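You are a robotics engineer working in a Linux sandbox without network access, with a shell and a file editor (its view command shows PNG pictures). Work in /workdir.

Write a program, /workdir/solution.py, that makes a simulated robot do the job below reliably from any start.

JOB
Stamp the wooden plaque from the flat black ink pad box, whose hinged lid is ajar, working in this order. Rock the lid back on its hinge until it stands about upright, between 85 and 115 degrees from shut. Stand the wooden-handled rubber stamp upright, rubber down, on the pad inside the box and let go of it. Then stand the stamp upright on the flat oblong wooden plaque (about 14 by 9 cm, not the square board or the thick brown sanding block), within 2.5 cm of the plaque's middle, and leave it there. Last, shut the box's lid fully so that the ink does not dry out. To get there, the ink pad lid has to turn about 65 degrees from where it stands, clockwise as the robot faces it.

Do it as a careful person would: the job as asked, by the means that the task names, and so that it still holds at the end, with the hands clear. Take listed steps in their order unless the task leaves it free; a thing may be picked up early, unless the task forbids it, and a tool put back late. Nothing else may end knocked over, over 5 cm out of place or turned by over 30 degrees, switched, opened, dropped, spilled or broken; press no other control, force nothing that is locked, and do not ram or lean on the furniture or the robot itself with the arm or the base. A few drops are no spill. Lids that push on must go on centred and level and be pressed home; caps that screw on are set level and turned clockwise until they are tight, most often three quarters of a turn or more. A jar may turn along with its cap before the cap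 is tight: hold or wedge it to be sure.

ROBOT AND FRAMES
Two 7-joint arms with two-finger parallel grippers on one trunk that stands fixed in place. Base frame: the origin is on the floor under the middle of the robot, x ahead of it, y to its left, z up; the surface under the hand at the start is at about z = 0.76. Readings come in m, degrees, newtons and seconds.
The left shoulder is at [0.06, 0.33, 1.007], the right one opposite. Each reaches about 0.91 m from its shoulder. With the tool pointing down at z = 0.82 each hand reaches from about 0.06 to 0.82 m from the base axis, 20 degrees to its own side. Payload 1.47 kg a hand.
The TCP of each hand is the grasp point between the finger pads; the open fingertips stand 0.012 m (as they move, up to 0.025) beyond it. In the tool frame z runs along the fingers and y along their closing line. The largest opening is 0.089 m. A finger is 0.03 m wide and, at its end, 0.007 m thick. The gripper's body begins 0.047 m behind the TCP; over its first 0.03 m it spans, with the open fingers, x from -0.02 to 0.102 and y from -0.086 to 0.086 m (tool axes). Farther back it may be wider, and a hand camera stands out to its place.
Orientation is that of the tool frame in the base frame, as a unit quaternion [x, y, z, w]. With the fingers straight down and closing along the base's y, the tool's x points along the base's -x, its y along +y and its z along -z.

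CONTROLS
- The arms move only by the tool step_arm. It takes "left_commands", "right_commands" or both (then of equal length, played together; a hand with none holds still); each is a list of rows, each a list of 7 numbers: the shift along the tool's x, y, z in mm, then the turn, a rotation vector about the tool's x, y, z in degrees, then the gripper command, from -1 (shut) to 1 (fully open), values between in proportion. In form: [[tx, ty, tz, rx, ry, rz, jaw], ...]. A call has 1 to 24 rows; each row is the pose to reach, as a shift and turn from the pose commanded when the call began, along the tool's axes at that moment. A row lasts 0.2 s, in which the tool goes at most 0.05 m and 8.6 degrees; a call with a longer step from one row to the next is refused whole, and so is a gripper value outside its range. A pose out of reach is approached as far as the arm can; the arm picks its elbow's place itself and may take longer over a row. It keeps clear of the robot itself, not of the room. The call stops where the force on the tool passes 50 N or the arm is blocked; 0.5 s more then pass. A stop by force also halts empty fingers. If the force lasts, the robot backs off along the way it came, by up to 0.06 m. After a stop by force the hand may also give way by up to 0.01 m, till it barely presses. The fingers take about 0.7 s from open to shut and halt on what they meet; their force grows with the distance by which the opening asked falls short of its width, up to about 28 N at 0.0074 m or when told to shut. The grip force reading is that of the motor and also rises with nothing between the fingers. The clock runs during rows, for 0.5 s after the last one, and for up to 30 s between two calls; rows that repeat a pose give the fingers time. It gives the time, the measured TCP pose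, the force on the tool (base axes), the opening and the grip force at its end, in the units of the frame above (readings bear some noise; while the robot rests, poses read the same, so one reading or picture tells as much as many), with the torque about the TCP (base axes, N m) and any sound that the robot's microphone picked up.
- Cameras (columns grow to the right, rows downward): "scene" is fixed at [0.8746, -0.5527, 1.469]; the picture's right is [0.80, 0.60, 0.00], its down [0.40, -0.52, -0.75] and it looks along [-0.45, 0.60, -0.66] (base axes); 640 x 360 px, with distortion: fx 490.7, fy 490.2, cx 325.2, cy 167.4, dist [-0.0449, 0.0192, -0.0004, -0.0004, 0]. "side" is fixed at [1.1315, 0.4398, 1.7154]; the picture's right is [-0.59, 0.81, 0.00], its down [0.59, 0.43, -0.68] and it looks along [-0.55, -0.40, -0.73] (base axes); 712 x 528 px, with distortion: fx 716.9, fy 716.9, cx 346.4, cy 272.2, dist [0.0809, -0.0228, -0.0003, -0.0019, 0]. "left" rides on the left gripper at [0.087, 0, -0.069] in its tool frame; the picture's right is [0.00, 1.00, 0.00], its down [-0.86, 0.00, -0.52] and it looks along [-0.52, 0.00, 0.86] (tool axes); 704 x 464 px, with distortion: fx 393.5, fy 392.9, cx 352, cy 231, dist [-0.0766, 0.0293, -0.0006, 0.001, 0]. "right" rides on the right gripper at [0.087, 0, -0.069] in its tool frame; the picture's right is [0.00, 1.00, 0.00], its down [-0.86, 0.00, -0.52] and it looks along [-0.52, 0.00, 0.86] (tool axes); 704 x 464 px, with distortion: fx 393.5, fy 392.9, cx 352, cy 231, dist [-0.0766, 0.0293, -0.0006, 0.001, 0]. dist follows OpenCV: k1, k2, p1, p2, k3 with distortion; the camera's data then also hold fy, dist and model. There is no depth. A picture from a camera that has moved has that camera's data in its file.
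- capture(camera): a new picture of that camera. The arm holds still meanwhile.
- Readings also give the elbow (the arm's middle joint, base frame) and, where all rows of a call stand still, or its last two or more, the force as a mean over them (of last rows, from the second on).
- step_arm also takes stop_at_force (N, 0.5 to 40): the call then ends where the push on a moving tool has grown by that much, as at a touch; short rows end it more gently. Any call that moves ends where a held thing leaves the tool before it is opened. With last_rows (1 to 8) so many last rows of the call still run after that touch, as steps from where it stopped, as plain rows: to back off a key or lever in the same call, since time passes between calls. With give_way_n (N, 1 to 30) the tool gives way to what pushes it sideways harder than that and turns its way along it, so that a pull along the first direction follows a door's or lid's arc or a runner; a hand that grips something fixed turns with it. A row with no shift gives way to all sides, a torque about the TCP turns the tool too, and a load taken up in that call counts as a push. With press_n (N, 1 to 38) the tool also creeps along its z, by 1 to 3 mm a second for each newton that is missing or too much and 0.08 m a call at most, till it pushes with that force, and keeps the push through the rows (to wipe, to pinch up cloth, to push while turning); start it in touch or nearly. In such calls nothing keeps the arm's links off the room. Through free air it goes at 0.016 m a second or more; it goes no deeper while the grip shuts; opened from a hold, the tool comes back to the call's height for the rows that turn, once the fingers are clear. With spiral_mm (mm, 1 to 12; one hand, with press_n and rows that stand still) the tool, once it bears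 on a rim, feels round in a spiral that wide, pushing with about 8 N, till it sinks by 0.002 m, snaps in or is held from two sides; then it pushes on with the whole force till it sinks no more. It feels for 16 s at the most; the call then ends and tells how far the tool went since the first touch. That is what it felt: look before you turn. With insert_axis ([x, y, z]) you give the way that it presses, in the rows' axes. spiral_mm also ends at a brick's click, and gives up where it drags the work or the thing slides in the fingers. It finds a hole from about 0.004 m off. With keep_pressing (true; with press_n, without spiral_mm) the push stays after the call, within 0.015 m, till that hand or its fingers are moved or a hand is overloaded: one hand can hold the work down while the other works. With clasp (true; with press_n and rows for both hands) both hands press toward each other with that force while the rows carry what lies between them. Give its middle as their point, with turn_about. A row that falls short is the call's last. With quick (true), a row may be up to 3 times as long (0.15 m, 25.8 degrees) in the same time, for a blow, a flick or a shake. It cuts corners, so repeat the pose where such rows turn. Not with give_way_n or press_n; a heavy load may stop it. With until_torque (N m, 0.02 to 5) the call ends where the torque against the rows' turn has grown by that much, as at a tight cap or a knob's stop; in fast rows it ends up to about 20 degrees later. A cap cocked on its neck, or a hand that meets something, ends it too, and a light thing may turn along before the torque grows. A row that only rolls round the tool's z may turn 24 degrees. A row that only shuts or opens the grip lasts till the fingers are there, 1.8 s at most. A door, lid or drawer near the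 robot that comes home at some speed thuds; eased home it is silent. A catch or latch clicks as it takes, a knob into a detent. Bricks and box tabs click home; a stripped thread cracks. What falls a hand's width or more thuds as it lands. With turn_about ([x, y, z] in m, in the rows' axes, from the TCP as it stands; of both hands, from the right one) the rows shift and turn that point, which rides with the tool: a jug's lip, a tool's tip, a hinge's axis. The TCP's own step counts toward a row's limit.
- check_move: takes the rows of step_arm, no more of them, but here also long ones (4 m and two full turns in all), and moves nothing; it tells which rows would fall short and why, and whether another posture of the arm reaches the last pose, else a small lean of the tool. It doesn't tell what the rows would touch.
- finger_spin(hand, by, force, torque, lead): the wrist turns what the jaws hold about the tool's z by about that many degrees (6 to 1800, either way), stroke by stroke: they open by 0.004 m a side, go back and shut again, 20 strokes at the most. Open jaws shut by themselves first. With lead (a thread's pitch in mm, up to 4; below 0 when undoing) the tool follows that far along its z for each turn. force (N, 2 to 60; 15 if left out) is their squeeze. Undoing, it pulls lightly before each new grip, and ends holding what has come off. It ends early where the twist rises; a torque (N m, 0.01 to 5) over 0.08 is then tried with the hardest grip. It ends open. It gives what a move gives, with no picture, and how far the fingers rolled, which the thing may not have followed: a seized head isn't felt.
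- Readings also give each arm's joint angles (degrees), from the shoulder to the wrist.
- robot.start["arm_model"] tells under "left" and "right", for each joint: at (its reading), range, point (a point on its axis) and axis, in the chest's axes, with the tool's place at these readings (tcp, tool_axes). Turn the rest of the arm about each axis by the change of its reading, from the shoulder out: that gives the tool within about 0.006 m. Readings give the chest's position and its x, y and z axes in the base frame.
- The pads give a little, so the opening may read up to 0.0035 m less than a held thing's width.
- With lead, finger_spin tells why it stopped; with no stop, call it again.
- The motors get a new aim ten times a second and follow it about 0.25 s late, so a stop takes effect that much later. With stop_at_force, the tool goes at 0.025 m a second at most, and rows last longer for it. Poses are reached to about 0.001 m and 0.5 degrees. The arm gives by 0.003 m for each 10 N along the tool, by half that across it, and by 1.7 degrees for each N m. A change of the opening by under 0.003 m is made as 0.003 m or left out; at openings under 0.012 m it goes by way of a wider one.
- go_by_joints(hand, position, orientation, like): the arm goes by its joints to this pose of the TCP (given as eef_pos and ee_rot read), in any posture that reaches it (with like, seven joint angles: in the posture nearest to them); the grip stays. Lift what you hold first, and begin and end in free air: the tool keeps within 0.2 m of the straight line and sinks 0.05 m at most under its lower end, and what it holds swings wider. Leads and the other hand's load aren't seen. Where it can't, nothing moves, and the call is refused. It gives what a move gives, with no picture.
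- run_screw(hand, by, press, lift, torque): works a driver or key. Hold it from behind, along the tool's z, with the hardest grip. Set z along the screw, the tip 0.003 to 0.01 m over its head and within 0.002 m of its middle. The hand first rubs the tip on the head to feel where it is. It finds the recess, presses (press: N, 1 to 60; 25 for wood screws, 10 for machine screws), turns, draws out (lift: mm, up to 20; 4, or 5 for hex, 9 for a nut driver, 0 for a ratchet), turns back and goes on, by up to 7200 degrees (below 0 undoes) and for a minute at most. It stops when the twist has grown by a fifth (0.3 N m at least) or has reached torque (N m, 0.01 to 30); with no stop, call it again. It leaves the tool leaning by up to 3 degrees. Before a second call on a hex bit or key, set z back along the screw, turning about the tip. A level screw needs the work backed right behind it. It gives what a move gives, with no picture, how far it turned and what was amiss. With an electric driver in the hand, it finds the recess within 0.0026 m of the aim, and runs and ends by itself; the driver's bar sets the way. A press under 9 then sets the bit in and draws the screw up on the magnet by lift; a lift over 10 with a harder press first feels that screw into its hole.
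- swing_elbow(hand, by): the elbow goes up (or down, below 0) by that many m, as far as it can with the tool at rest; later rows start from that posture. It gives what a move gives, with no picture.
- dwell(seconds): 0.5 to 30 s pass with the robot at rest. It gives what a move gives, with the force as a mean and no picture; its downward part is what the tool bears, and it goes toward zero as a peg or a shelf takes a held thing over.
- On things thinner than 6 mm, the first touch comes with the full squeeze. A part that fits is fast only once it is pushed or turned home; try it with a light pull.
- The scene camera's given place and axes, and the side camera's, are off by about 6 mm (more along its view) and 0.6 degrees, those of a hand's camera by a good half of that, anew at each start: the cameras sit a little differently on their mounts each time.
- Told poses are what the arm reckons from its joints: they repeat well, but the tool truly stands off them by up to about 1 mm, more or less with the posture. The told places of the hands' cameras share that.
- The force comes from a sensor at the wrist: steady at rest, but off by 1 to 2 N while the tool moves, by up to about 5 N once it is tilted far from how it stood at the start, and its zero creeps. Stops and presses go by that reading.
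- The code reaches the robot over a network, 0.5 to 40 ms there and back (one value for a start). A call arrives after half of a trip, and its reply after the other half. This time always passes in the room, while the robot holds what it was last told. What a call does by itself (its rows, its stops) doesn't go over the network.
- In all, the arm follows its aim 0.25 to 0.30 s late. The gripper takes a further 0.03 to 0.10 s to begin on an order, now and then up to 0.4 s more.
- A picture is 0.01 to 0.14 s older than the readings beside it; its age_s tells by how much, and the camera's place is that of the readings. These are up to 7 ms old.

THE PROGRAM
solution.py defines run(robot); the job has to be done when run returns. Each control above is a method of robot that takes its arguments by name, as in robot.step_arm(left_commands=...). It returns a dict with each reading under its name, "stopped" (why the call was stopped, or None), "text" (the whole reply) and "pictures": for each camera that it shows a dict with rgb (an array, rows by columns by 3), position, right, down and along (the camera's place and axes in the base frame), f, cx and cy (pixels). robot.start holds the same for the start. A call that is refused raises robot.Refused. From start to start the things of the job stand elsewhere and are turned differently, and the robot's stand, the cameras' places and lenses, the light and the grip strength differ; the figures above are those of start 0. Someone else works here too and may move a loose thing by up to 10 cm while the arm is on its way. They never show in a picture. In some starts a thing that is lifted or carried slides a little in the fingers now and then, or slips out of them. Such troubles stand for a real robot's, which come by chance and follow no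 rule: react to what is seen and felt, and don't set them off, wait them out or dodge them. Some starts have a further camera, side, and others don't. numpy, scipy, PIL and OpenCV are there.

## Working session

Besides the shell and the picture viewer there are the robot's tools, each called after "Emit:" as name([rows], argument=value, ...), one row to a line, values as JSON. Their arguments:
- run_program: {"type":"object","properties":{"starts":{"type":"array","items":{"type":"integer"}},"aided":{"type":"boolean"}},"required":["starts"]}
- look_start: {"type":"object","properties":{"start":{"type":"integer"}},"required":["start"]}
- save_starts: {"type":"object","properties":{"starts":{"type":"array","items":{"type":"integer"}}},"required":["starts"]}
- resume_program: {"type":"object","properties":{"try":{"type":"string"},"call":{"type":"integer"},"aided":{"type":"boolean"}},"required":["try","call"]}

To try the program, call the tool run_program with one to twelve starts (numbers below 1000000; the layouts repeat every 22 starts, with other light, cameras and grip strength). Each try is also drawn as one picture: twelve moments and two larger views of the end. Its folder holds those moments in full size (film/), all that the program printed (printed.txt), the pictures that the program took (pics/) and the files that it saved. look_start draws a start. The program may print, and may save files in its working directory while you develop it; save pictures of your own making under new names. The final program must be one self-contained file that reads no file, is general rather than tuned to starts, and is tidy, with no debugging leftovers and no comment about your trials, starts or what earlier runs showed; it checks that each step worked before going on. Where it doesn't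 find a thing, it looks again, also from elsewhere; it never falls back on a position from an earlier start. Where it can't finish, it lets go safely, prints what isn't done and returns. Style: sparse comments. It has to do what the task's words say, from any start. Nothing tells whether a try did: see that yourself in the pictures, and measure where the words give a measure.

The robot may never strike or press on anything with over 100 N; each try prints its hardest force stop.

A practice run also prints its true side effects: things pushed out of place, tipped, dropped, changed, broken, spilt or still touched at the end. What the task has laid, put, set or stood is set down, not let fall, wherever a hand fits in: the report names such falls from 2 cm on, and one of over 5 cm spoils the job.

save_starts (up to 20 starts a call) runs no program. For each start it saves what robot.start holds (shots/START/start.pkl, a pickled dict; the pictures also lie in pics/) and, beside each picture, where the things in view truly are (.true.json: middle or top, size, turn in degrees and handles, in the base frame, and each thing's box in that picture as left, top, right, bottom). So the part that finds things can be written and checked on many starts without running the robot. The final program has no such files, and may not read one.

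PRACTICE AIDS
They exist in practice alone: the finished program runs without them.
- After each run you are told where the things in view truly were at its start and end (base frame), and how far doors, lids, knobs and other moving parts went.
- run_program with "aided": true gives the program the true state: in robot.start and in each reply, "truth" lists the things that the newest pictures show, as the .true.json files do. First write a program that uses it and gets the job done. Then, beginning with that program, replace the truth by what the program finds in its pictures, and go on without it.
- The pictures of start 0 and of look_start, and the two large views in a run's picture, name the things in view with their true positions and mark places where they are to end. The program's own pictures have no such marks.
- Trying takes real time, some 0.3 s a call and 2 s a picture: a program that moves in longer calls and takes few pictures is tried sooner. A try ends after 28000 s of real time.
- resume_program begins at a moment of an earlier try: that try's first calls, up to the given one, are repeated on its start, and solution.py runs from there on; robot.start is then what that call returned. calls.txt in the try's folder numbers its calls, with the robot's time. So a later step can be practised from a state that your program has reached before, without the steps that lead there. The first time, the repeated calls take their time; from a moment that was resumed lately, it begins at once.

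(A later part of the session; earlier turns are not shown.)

Emit:
run_program(starts=[139,142,147,221,222,223,233,234,235,236], aided=true)

```text
start 139: the program ran to its end; ended at 359 s after 204 calls; force stops 0; side effects: none; picture: runs/015_start139/film.png
truly, at the start (base frame, m): ink pad lid middle [0.756, -0.279, 0.797], turned to 34.8 degrees (shut 0.0, open 180.0); rubber stamp middle [0.648, 0.157, 0.794], turned -90.0 degrees; ink pad middle [0.752, -0.286, 0.767], turned -23.0 degrees; wooden plaque top [0.75, -0.03, 0.774], turned 0.0 degrees; paint brush middle [0.5, -0.5, 0.767], turned 0.0 degrees; small wooden block middle [0.7, 0.09, 0.765], turned -12.0 degrees; square base board middle [0.5, -0.6, 0.766], turned 0.0 degrees; small wooden block middle [0.705, 0.195, 0.765], turned 80.0 degrees; small wooden block middle [0.738, 0.125, 0.765], turned 8.0 degrees; wooden plaque middle [0.75, -0.03, 0.767], turned 0.0 degrees; wooden finial middle [0.79, 0.19, 0.785], turned 0.0 degrees; stir stick middle [0.738, -0.378, 0.761], turned 14.0 degrees; small wooden block middle [0.795, 0.085, 0.765], turned 30.0 degrees; index card middle [0.735, -0.456, 0.76], turned 0.0 degrees
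truly, at the end (base frame, m): ink pad lid middle [0.752, -0.286, 0.777], turned to -0.0 degrees (shut 0.0, open 180.0); rubber stamp middle [0.751, -0.029, 0.808], turned -15.0 degrees; ink pad middle [0.752, -0.285, 0.767], turned -23.0 degrees; wooden plaque top [0.75, -0.03, 0.774], turned 0.0 degrees; square base board middle [0.5, -0.6, 0.766], turned 0.0 degrees; paint brush middle [0.5, -0.5, 0.767], turned 0.0 degrees; spring clamp middle [0.732, -0.554, 0.773], turned 21.0 degrees; index card middle [0.735, -0.456, 0.76], turned 0.0 degrees; pencil middle [0.75, -0.68, 0.764], turned 12.0 degrees; stir stick middle [0.738, -0.378, 0.761], turned 14.0 degrees
truly, parts that move: ink pad lid turns from 0 (shut) to 180 (open) degrees: 34.8 at the start, -0 to 98.2 on the way, -0 at the end; battery candle button slides from 0 (shut) to 3 (open) mm: -0 at the start, -0 to -0 on the way, -0 at the end
calls 204 pics 41 sim 359 cpu 122 ['97:KNOCKED [0.629, -0.243, 0.783] 113', '97:knocked']

start 142: the program ran to its end; ended at 438 s after 239 calls; force stops 0; side effects: none; picture: runs/015_start142/film.png
truly, at the start (base frame, m): ink pad lid middle [0.53, -0.353, 0.797], turned to 34.8 degrees (shut 0.0, open 180.0); rubber stamp middle [0.588, 0.15, 0.794], turned -90.0 degrees; ink pad middle [0.53, -0.345, 0.767], turned -178.0 degrees; wooden plaque top [0.75, -0.03, 0.774], turned 0.0 degrees; paint brush middle [0.5, -0.5, 0.767], turned 0.0 degrees; square base board middle [0.5, -0.6, 0.766], turned 0.0 degrees; small wooden block middle [0.7, 0.09, 0.765], turned -12.0 degrees; index card middle [0.735, -0.456, 0.76], turned 0.0 degrees; spring clamp middle [0.732, -0.554, 0.773], turned 21.0 degrees; stir stick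 middle [0.738, -0.378, 0.761], turned 14.0 degrees; wooden plaque middle [0.75, -0.03, 0.767], turned 0.0 degrees; small wooden block middle [0.738, 0.125, 0.765], turned 8.0 degrees; small wooden block middle [0.705, 0.195, 0.765], turned 80.0 degrees; small wooden block middle [0.795, 0.085, 0.765], turned 30.0 degrees; pencil middle [0.75, -0.68, 0.764], turned 12.0 degrees; wooden finial middle [0.79, 0.19, 0.785], turned 0.0 degrees
truly, at the end (base frame, m): ink pad lid middle [0.53, -0.344, 0.777], turned to -0.0 degrees (shut 0.0, open 180.0); rubber stamp middle [0.75, -0.03, 0.808], turned -180.0 degrees; ink pad middle [0.53, -0.346, 0.767], turned -178.0 degrees; wooden plaque top [0.75, -0.03, 0.774], turned 0.0 degrees; adhesive tube cap middle [0.437, 0.597, 0.779], turned -9.0 degrees; square base board middle [0.5, -0.6, 0.766], turned 0.0 degrees; paint brush middle [0.5, -0.5, 0.767], turned 0.0 degrees; wooden slat middle [0.55, 0.569, 0.773], turned 101.0 degrees; craft adhesive tube middle [0.446, 0.659, 0.771], turned -9.0 degrees; candle holder middle [0.699, 0.523, 0.822], turned 0.0 degrees; round glass plate middle [0.701, 0.52, 0.762], turned 0.0 degrees; spring clamp middle [0.732, -0.554, 0.773], turned 21.0 degrees; wooden slat middle [0.721, 0.687, 0.773], turned -5.0 degrees; wooden slat middle [0.735, 0.665, 0.773], turned -5.0 degrees; index card middle [0.735, -0.456, 0.76], turned 0.0 degrees; pencil middle [0.75, -0.68, 0.764], turned 12.0 degrees
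truly, parts that move: ink pad lid turns from 0 (shut) to 180 (open) degrees: 34.8 at the start, -0 to 98.7 on the way, -0 at the end; battery candle button slides from 0 (shut) to 3 (open) mm: -0 at the start, -0 to -0 on the way, -0 at the end
calls 239 pics 42 sim 438 cpu 137 ['106:KNOCKED [0.7, -0.089, 0.783] 114', '106:knocked']

start 147: the program ran to its end; ended at 371 s after 231 calls; force stops 0; side effects: stamp tipped; picture: runs/015_start147/film.png
truly, at the start (base frame, m): ink pad lid middle [0.509, 0.092, 0.797], turned to 34.8 degrees (shut 0.0, open 180.0); rubber stamp middle [0.663, 0.17, 0.794], turned -90.0 degrees; ink pad middle [0.517, 0.089, 0.767], turned 74.0 degrees; wooden plaque top [0.8, 0.02, 0.774], turned 0.0 degrees; wooden plaque middle [0.8, 0.02, 0.767], turned 0.0 degrees; small wooden block middle [0.75, 0.14, 0.765], turned -12.0 degrees; wooden slat middle [0.6, 0.619, 0.773], turned 101.0 degrees; candle holder middle [0.749, 0.573, 0.822], turned 0.0 degrees; stir stick middle [0.788, -0.328, 0.761], turned 14.0 degrees; adhesive tube cap middle [0.487, 0.647, 0.779], turned -9.0 degrees; small wooden block middle [0.755, 0.245, 0.765], turned 80.0 degrees; paint brush middle [0.55, -0.45, 0.767], turned 0.0 degrees; small wooden block middle [0.788, 0.175, 0.765], turned 8.0 degrees; lid middle [0.945, -0.17, 0.832], turned -90.0 degrees; small wooden block middle [0.845, 0.135, 0.765], turned 30.0 degrees; round glass plate middle [0.751, 0.57, 0.762], turned 0.0 degrees
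truly, at the end (base frame, m): ink pad lid middle [0.47, 0.103, 0.807], turned to 100.8 degrees (shut 0.0, open 180.0); rubber stamp middle [0.504, 0.092, 0.8], turned -107.0 degrees; ink pad middle [0.514, 0.09, 0.767], turned 74.0 degrees; wooden plaque top [0.8, 0.02, 0.774], turned 0.0 degrees; adhesive tube cap middle [0.487, 0.647, 0.779], turned -9.0 degrees; square base board middle [0.55, -0.55, 0.766], turned 0.0 degrees; paint brush middle [0.55, -0.45, 0.767], turned 0.0 degrees; wooden slat middle [0.6, 0.619, 0.773], turned 101.0 degrees; craft adhesive tube middle [0.496, 0.709, 0.771], turned -9.0 degrees; candle holder middle [0.749, 0.573, 0.822], turned 0.0 degrees; round glass plate middle [0.751, 0.57, 0.762], turned 0.0 degrees; spring clamp middle [0.782, -0.504, 0.773], turned 21.0 degrees
truly, parts that move: ink pad lid turns from 0 (shut) to 180 (open) degrees: 34.8 at the start, 34.8 to 100.8 on the way, 100.8 at the end; battery candle button slides from 0 (shut) to 3 (open) mm: -0 at the start, -0 to -0 on the way, -0 at the end
Stopped: no hand reaches the place. Not done: ink the stamp; stand the stamp on the plaque; shut the lid; make sure that the stamp still stands on the plaque.
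calls 231 pics 55 sim 371 cpu 142 ['66:KNOCKED [0.504, 0.092, 0.8] 69', '66:knocked', '90:no hand reaches the place', '117:no hand reaches the place', '144:no hand reaches the place', '171:no hand reaches the place', '198:no hand reaches the place', '225:no hand reaches the place']

start 221: the program ran to its end; ended at 442 s after 235 calls; force stops 0; side effects: none; picture: runs/015_start221/film.png
truly, at the start (base frame, m): ink pad lid middle [0.453, -0.328, 0.797], turned to 34.8 degrees (shut 0.0, open 180.0); rubber stamp middle [0.55, 0.177, 0.794], turned -90.0 degrees; ink pad middle [0.455, -0.32, 0.767], turned 168.0 degrees; wooden plaque top [0.75, 0.02, 0.774], turned 0.0 degrees; square base board middle [0.5, -0.55, 0.766], turned 0.0 degrees; paint brush middle [0.5, -0.45, 0.767], turned 0.0 degrees; small wooden block middle [0.7, 0.14, 0.765], turned -12.0 degrees; wooden plaque middle [0.75, 0.02, 0.767], turned 0.0 degrees; small wooden block middle [0.738, 0.175, 0.765], turned 8.0 degrees; small wooden block middle [0.705, 0.245, 0.765], turned 80.0 degrees; small wooden block middle [0.795, 0.135, 0.765], turned 30.0 degrees; spring clamp middle [0.732, -0.504, 0.773], turned 21.0 degrees; wooden finial middle [0.79, 0.24, 0.785], turned 0.0 degrees
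truly, at the end (base frame, m): ink pad lid middle [0.454, -0.32, 0.777], turned to -0.0 degrees (shut 0.0, open 180.0); rubber stamp middle [0.75, 0.02, 0.808], turned -15.0 degrees; ink pad middle [0.454, -0.321, 0.767], turned 169.0 degrees; wooden plaque top [0.75, 0.02, 0.774], turned 0.0 degrees; square base board middle [0.5, -0.55, 0.766], turned 0.0 degrees; adhesive tube cap middle [0.437, 0.647, 0.779], turned -9.0 degrees; wooden slat middle [0.55, 0.619, 0.773], turned 101.0 degrees; paint brush middle [0.5, -0.45, 0.767], turned 0.0 degrees; craft adhesive tube middle [0.446, 0.709, 0.771], turned -9.0 degrees; candle holder middle [0.699, 0.573, 0.822], turned 0.0 degrees; round glass plate middle [0.701, 0.57, 0.762], turned 0.0 degrees; spring clamp middle [0.732, -0.504, 0.773], turned 21.0 degrees; pencil middle [0.75, -0.63, 0.764], turned 12.0 degrees; index card middle [0.735, -0.406, 0.76], turned 0.0 degrees; wooden slat middle [0.735, 0.715, 0.773], turned -5.0 degrees; wooden slat middle [0.721, 0.737, 0.773], turned -5.0 degrees
truly, parts that move: ink pad lid turns from 0 (shut) to 180 (open) degrees: 34.8 at the start, -0 to 98.8 on the way, -0 at the end; battery candle button slides from 0 (shut) to 3 (open) mm: -0 at the start, -0 to -0 on the way, -0 at the end
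calls 235 pics 44 sim 442 cpu 138 ['109:KNOCKED [0.557, -0.116, 0.775] 93', '109:knocked']

start 222: the program ran to its end; ended at 440 s after 241 calls; force stops 0; side effects: none; picture: runs/015_start222/film.png
truly, at the start (base frame, m): ink pad lid middle [0.665, -0.317, 0.797], turned to 34.8 degrees (shut 0.0, open 180.0); rubber stamp middle [0.493, 0.058, 0.794], turned -90.0 degrees; ink pad middle [0.669, -0.324, 0.767], turned 33.0 degrees; wooden plaque top [0.7, -0.08, 0.774], turned 0.0 degrees; small wooden block middle [0.65, 0.04, 0.765], turned -12.0 degrees; small wooden block middle [0.688, 0.075, 0.765], turned 8.0 degrees; paint brush middle [0.45, -0.55, 0.767], turned 0.0 degrees; wooden plaque middle [0.7, -0.08, 0.767], turned 0.0 degrees; small wooden block middle [0.655, 0.145, 0.765], turned 80.0 degrees; small wooden block middle [0.745, 0.035, 0.765], turned 30.0 degrees; wooden finial middle [0.74, 0.14, 0.785], turned 0.0 degrees; stir stick middle [0.688, -0.428, 0.761], turned 14.0 degrees; index card middle [0.685, -0.506, 0.76], turned 0.0 degrees; square base board middle [0.45, -0.65, 0.766], turned 0.0 degrees; battery candle button middle [0.826, 0.0, 0.778], slid to -0.0 (shut 0.0, open 0.003); battery candle middle [0.865, 0.0, 0.811], turned 0.0 degrees
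truly, at the end (base frame, m): ink pad lid middle [0.668, -0.324, 0.777], turned to -0.0 degrees (shut 0.0, open 180.0); rubber stamp middle [0.701, -0.079, 0.808], turned 31.0 degrees; ink pad middle [0.667, -0.323, 0.767], turned 33.0 degrees; wooden plaque top [0.7, -0.08, 0.774], turned 0.0 degrees; adhesive tube cap middle [0.387, 0.547, 0.779], turned -9.0 degrees; paint brush middle [0.45, -0.55, 0.767], turned 0.0 degrees; wooden slat middle [0.5, 0.519, 0.773], turned 101.0 degrees; craft adhesive tube middle [0.396, 0.609, 0.771], turned -9.0 degrees; square base board middle [0.45, -0.65, 0.766], turned 0.0 degrees; round glass plate middle [0.651, 0.47, 0.762], turned 0.0 degrees; spring clamp middle [0.682, -0.604, 0.773], turned 21.0 degrees; index card middle [0.685, -0.506, 0.76], turned 0.0 degrees; stir stick middle [0.688, -0.428, 0.761], turned 14.0 degrees; pencil middle [0.7, -0.73, 0.764], turned 12.0 degrees
truly, parts that move: ink pad lid turns from 0 (shut) to 180 (open) degrees: 34.8 at the start, -0 to 97.6 on the way, -0 at the end; battery candle button slides from 0 (shut) to 3 (open) mm: -0 at the start, -0 to -0 on the way, -0 at the end
calls 241 pics 49 sim 440 cpu 137 ['98:KNOCKED [0.763, -0.214, 0.775] 93', '98:knocked']

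start 223: the program ran to its end; ended at 484 s after 262 calls; force stops 0; side effects: none; picture: runs/015_start223/film.png
truly, at the start (base frame, m): ink pad lid middle [0.428, -0.21, 0.797], turned to 34.8 degrees (shut 0.0, open 180.0); rubber stamp middle [0.445, 0.204, 0.794], turned -90.0 degrees; ink pad middle [0.43, -0.202, 0.767], turned 171.0 degrees; wooden plaque top [0.65, 0.07, 0.774], turned 0.0 degrees; paint brush middle [0.4, -0.4, 0.767], turned 0.0 degrees; wooden plaque middle [0.65, 0.07, 0.767], turned 0.0 degrees; small wooden block middle [0.6, 0.19, 0.765], turned -12.0 degrees; square base board middle [0.4, -0.5, 0.766], turned 0.0 degrees; index card middle [0.635, -0.356, 0.76], turned 0.0 degrees; small wooden block middle [0.638, 0.225, 0.765], turned 8.0 degrees; stir stick middle [0.638, -0.278, 0.761], turned 14.0 degrees; spring clamp middle [0.632, -0.454, 0.773], turned 21.0 degrees; small wooden block middle [0.695, 0.185, 0.765], turned 30.0 degrees; small wooden block middle [0.605, 0.295, 0.765], turned 80.0 degrees; wooden finial middle [0.69, 0.29, 0.785], turned 0.0 degrees; battery candle button middle [0.776, 0.15, 0.778], slid to -0.0 (shut 0.0, open 0.003)
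truly, at the end (base frame, m): ink pad lid middle [0.43, -0.201, 0.777], turned to -0.0 degrees (shut 0.0, open 180.0); rubber stamp middle [0.651, 0.07, 0.808], turned -15.0 degrees; ink pad middle [0.43, -0.203, 0.767], turned 171.0 degrees; wooden plaque top [0.65, 0.07, 0.774], turned 0.0 degrees; square base board middle [0.4, -0.5, 0.766], turned 0.0 degrees; wooden slat middle [0.45, 0.669, 0.773], turned 101.0 degrees; paint brush middle [0.4, -0.4, 0.767], turned 0.0 degrees; round glass plate middle [0.601, 0.62, 0.762], turned 0.0 degrees; spring clamp middle [0.632, -0.454, 0.773], turned 21.0 degrees; pencil middle [0.65, -0.58, 0.764], turned 12.0 degrees; index card middle [0.635, -0.356, 0.76], turned 0.0 degrees; small wooden block middle [0.605, 0.295, 0.765], turned 80.0 degrees; stir stick middle [0.638, -0.278, 0.761], turned 14.0 degrees; wooden finial middle [0.69, 0.29, 0.785], turned 0.0 degrees
truly, parts that move: ink pad lid turns from 0 (shut) to 180 (open) degrees: 34.8 at the start, -0 to 98.4 on the way, -0 at the end; battery candle button slides from 0 (shut) to 3 (open) mm: -0 at the start, -0 to -0 on the way, -0 at the end
calls 262 pics 52 sim 484 cpu 158 ['100:KNOCKED [0.476, -0.106, 0.775] 93', '100:knocked', '148:the stamp is not held by its knob']

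start 233: the program ran to its end; ended at 405 s after 206 calls; force stops 0; side effects: none; picture: runs/015_start233/film.png
truly, at the start (base frame, m): ink pad lid middle [0.484, -0.396, 0.797], turned to 34.8 degrees (shut 0.0, open 180.0); rubber stamp middle [0.569, 0.114, 0.794], turned -90.0 degrees; ink pad middle [0.477, -0.399, 0.767], turned -66.0 degrees; wooden plaque top [0.7, -0.08, 0.774], turned 0.0 degrees; paint brush middle [0.45, -0.55, 0.767], turned 0.0 degrees; square base board middle [0.45, -0.65, 0.766], turned 0.0 degrees; small wooden block middle [0.65, 0.04, 0.765], turned -12.0 degrees; small wooden block middle [0.688, 0.075, 0.765], turned 8.0 degrees; wooden plaque middle [0.7, -0.08, 0.767], turned 0.0 degrees; small wooden block middle [0.655, 0.145, 0.765], turned 80.0 degrees; small wooden block middle [0.745, 0.035, 0.765], turned 30.0 degrees; wooden finial middle [0.74, 0.14, 0.785], turned 0.0 degrees; index card middle [0.685, -0.506, 0.76], turned 0.0 degrees; spring clamp middle [0.682, -0.604, 0.773], turned 21.0 degrees; stir stick middle [0.688, -0.428, 0.761], turned 14.0 degrees; battery candle button middle [0.826, 0.0, 0.778], slid to -0.0 (shut 0.0, open 0.003)
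truly, at the end (base frame, m): ink pad lid middle [0.477, -0.399, 0.777], turned to -0.0 degrees (shut 0.0, open 180.0); rubber stamp middle [0.701, -0.08, 0.808], turned -30.0 degrees; ink pad middle [0.479, -0.398, 0.767], turned -66.0 degrees; wooden plaque top [0.7, -0.08, 0.774], turned 0.0 degrees; adhesive tube cap middle [0.387, 0.547, 0.779], turned -9.0 degrees; wooden slat middle [0.5, 0.519, 0.773], turned 101.0 degrees; paint brush middle [0.45, -0.55, 0.767], turned 0.0 degrees; craft adhesive tube middle [0.396, 0.609, 0.771], turned -9.0 degrees; square base board middle [0.45, -0.65, 0.766], turned 0.0 degrees; candle holder middle [0.649, 0.473, 0.822], turned 0.0 degrees; round glass plate middle [0.651, 0.47, 0.762], turned 0.0 degrees; wooden slat middle [0.671, 0.637, 0.773], turned -5.0 degrees; spring clamp middle [0.682, -0.604, 0.773], turned 21.0 degrees; wooden slat middle [0.685, 0.615, 0.773], turned -5.0 degrees; index card middle [0.685, -0.506, 0.76], turned 0.0 degrees; stir stick middle [0.688, -0.428, 0.761], turned 14.0 degrees
truly, parts that move: ink pad lid turns from 0 (shut) to 180 (open) degrees: 34.8 at the start, -0 to 98.2 on the way, -0 at the end; battery candle button slides from 0 (shut) to 3 (open) mm: -0 at the start, -0 to -0 on the way, -0 at the end
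calls 206 pics 42 sim 405 cpu 142 ['92:KNOCKED [0.535, -0.183, 0.775] 93', '92:knocked']

start 234: the program ran to its end; ended at 376 s after 209 calls; force stops 0; side effects: none; picture: runs/015_start234/film.png
truly, at the start (base frame, m): ink pad lid middle [0.456, 0.016, 0.797], turned to 34.8 degrees (shut 0.0, open 180.0); rubber stamp middle [0.643, 0.176, 0.794], turned -90.0 degrees; ink pad middle [0.457, 0.024, 0.767], turned 176.0 degrees; wooden plaque top [0.75, 0.02, 0.774], turned 0.0 degrees; stir stick middle [0.738, -0.328, 0.761], turned 14.0 degrees; paint brush middle [0.5, -0.45, 0.767], turned 0.0 degrees; small wooden block middle [0.705, 0.245, 0.765], turned 80.0 degrees; small wooden block middle [0.7, 0.14, 0.765], turned -12.0 degrees; index card middle [0.735, -0.406, 0.76], turned 0.0 degrees; small wooden block middle [0.738, 0.175, 0.765], turned 8.0 degrees; lid middle [0.895, -0.17, 0.832], turned -90.0 degrees; wooden finial middle [0.79, 0.24, 0.785], turned 0.0 degrees; spring clamp middle [0.732, -0.504, 0.773], turned 21.0 degrees; wooden plaque middle [0.75, 0.02, 0.767], turned 0.0 degrees; chalk paint jar middle [0.895, -0.17, 0.798], turned -90.0 degrees; square base board middle [0.5, -0.55, 0.766], turned 0.0 degrees
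truly, at the end (base frame, m): ink pad lid middle [0.457, 0.024, 0.777], turned to -0.0 degrees (shut 0.0, open 180.0); rubber stamp middle [0.749, 0.021, 0.808], turned -150.0 degrees; ink pad middle [0.457, 0.023, 0.767], turned 176.0 degrees; wooden plaque top [0.75, 0.02, 0.774], turned 0.0 degrees; adhesive tube cap middle [0.437, 0.647, 0.779], turned -9.0 degrees; square base board middle [0.5, -0.55, 0.766], turned 0.0 degrees; wooden slat middle [0.55, 0.619, 0.773], turned 101.0 degrees; paint brush middle [0.5, -0.45, 0.767], turned 0.0 degrees; craft adhesive tube middle [0.446, 0.709, 0.771], turned -9.0 degrees; candle holder middle [0.699, 0.573, 0.822], turned 0.0 degrees; round glass plate middle [0.701, 0.57, 0.762], turned 0.0 degrees; spring clamp middle [0.732, -0.504, 0.773], turned 21.0 degrees; pencil middle [0.75, -0.63, 0.764], turned 12.0 degrees; wooden slat middle [0.735, 0.715, 0.773], turned -5.0 degrees; wooden slat middle [0.721, 0.737, 0.773], turned -5.0 degrees; index card middle [0.735, -0.406, 0.76], turned 0.0 degrees
truly, parts that move: ink pad lid turns from 0 (shut) to 180 (open) degrees: 34.8 at the start, -0 to 99.8 on the way, -0 at the end; battery candle button slides from 0 (shut) to 3 (open) mm: -0 at the start, -0 to -0 on the way, -0 at the end
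calls 209 pics 40 sim 376 cpu 111 ['65:KNOCKED [0.484, 0.105, 0.775] 93', '65:knocked']

start 235: the program ran to its end; ended at 438 s after 224 calls; force stops 0; side effects: none; picture: runs/015_start235/film.png
truly, at the start (base frame, m): ink pad lid middle [0.509, 0.092, 0.797], turned to 34.8 degrees (shut 0.0, open 180.0); rubber stamp middle [0.663, 0.17, 0.794], turned -90.0 degrees; ink pad middle [0.517, 0.089, 0.767], turned 74.0 degrees; wooden plaque top [0.8, 0.02, 0.774], turned 0.0 degrees; small wooden block middle [0.755, 0.245, 0.765], turned 80.0 degrees; small wooden block middle [0.75, 0.14, 0.765], turned -12.0 degrees; candle holder middle [0.749, 0.573, 0.822], turned 0.0 degrees; small wooden block middle [0.788, 0.175, 0.765], turned 8.0 degrees; wooden finial middle [0.84, 0.24, 0.785], turned 0.0 degrees; wooden slat middle [0.6, 0.619, 0.773], turned 101.0 degrees; round glass plate middle [0.751, 0.57, 0.762], turned 0.0 degrees; paint brush middle [0.55, -0.45, 0.767], turned 0.0 degrees; small wooden block middle [0.845, 0.135, 0.765], turned 30.0 degrees; wooden plaque middle [0.8, 0.02, 0.767], turned 0.0 degrees
truly, at the end (base frame, m): ink pad lid middle [0.516, 0.09, 0.777], turned to -0.0 degrees (shut 0.0, open 180.0); rubber stamp middle [0.8, 0.018, 0.808], turned -165.0 degrees; ink pad middle [0.515, 0.09, 0.767], turned 74.0 degrees; wooden plaque top [0.8, 0.02, 0.774], turned 0.0 degrees; square base board middle [0.55, -0.55, 0.766], turned 0.0 degrees; paint brush middle [0.55, -0.45, 0.767], turned 0.0 degrees; spring clamp middle [0.782, -0.504, 0.773], turned 21.0 degrees
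truly, parts that move: ink pad lid turns from 0 (shut) to 180 (open) degrees: 34.8 at the start, -0 to 98.1 on the way, -0 at the end; battery candle button slides from 0 (shut) to 3 (open) mm: -0 at the start, -0 to -0 on the way, -0 at the end
calls 224 pics 48 sim 438 cpu 174 ['91:KNOCKED [0.668, 0.071, 0.775] 93', '91:knocked', '159:the stamp is not held by its knob']

start 236: the program ran to its end; ended at 374 s after 266 calls; force stops 0; side effects: stamp tipped; picture: runs/015_start236/film.png
truly, at the start (base frame, m): ink pad lid middle [0.627, -0.028, 0.797], turned to 34.8 degrees (shut 0.0, open 180.0); rubber stamp middle [0.667, 0.184, 0.794], turned -90.0 degrees; ink pad middle [0.626, -0.02, 0.767], turned -173.0 degrees; wooden plaque top [0.8, 0.02, 0.774], turned 0.0 degrees; paint brush middle [0.55, -0.45, 0.767], turned 0.0 degrees; stir stick middle [0.788, -0.328, 0.761], turned 14.0 degrees; index card middle [0.785, -0.406, 0.76], turned 0.0 degrees; square base board middle [0.55, -0.55, 0.766], turned 0.0 degrees; spring clamp middle [0.782, -0.504, 0.773], turned 21.0 degrees; lid middle [0.945, -0.17, 0.832], turned -90.0 degrees; wooden plaque middle [0.8, 0.02, 0.767], turned 0.0 degrees; chalk paint jar middle [0.945, -0.17, 0.798], turned -90.0 degrees; paint cup middle [0.968, -0.275, 0.78], turned 0.0 degrees; sanding block middle [0.948, -0.035, 0.775], turned 64.0 degrees
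truly, at the end (base frame, m): ink pad lid middle [0.632, -0.066, 0.807], turned to 99.5 degrees (shut 0.0, open 180.0); rubber stamp middle [0.81, -0.038, 0.783], turned -142.0 degrees; ink pad middle [0.627, -0.021, 0.767], turned -173.0 degrees; wooden plaque top [0.8, 0.02, 0.774], turned 0.0 degrees; adhesive tube cap middle [0.487, 0.647, 0.779], turned -9.0 degrees; square base board middle [0.55, -0.55, 0.766], turned 0.0 degrees; paint brush middle [0.55, -0.45, 0.767], turned 0.0 degrees; wooden slat middle [0.6, 0.619, 0.773], turned 101.0 degrees; craft adhesive tube middle [0.496, 0.709, 0.771], turned -9.0 degrees; candle holder middle [0.749, 0.573, 0.822], turned 0.0 degrees; round glass plate middle [0.751, 0.57, 0.762], turned 0.0 degrees
truly, parts that move: ink pad lid turns from 0 (shut) to 180 (open) degrees: 34.8 at the start, 34.8 to 99.5 on the way, 99.5 at the end; battery candle button slides from 0 (shut) to 3 (open) mm: -0 at the start, -0 to -0 on the way, -0 at the end
Stopped: no hand reaches the place. Not done: stand the stamp on the plaque; shut the lid; make sure that the stamp still stands on the plaque.
calls 266 pics 64 sim 374 cpu 109 ['94:KNOCKED [0.81, -0.038, 0.783] 114', '94:knocked', '122:no hand reaches the place', '148:no hand reaches the place', '174:no hand reaches the place', '204:no hand reaches the place', '234:no hand reaches the place', '260:no hand reaches the place']
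```

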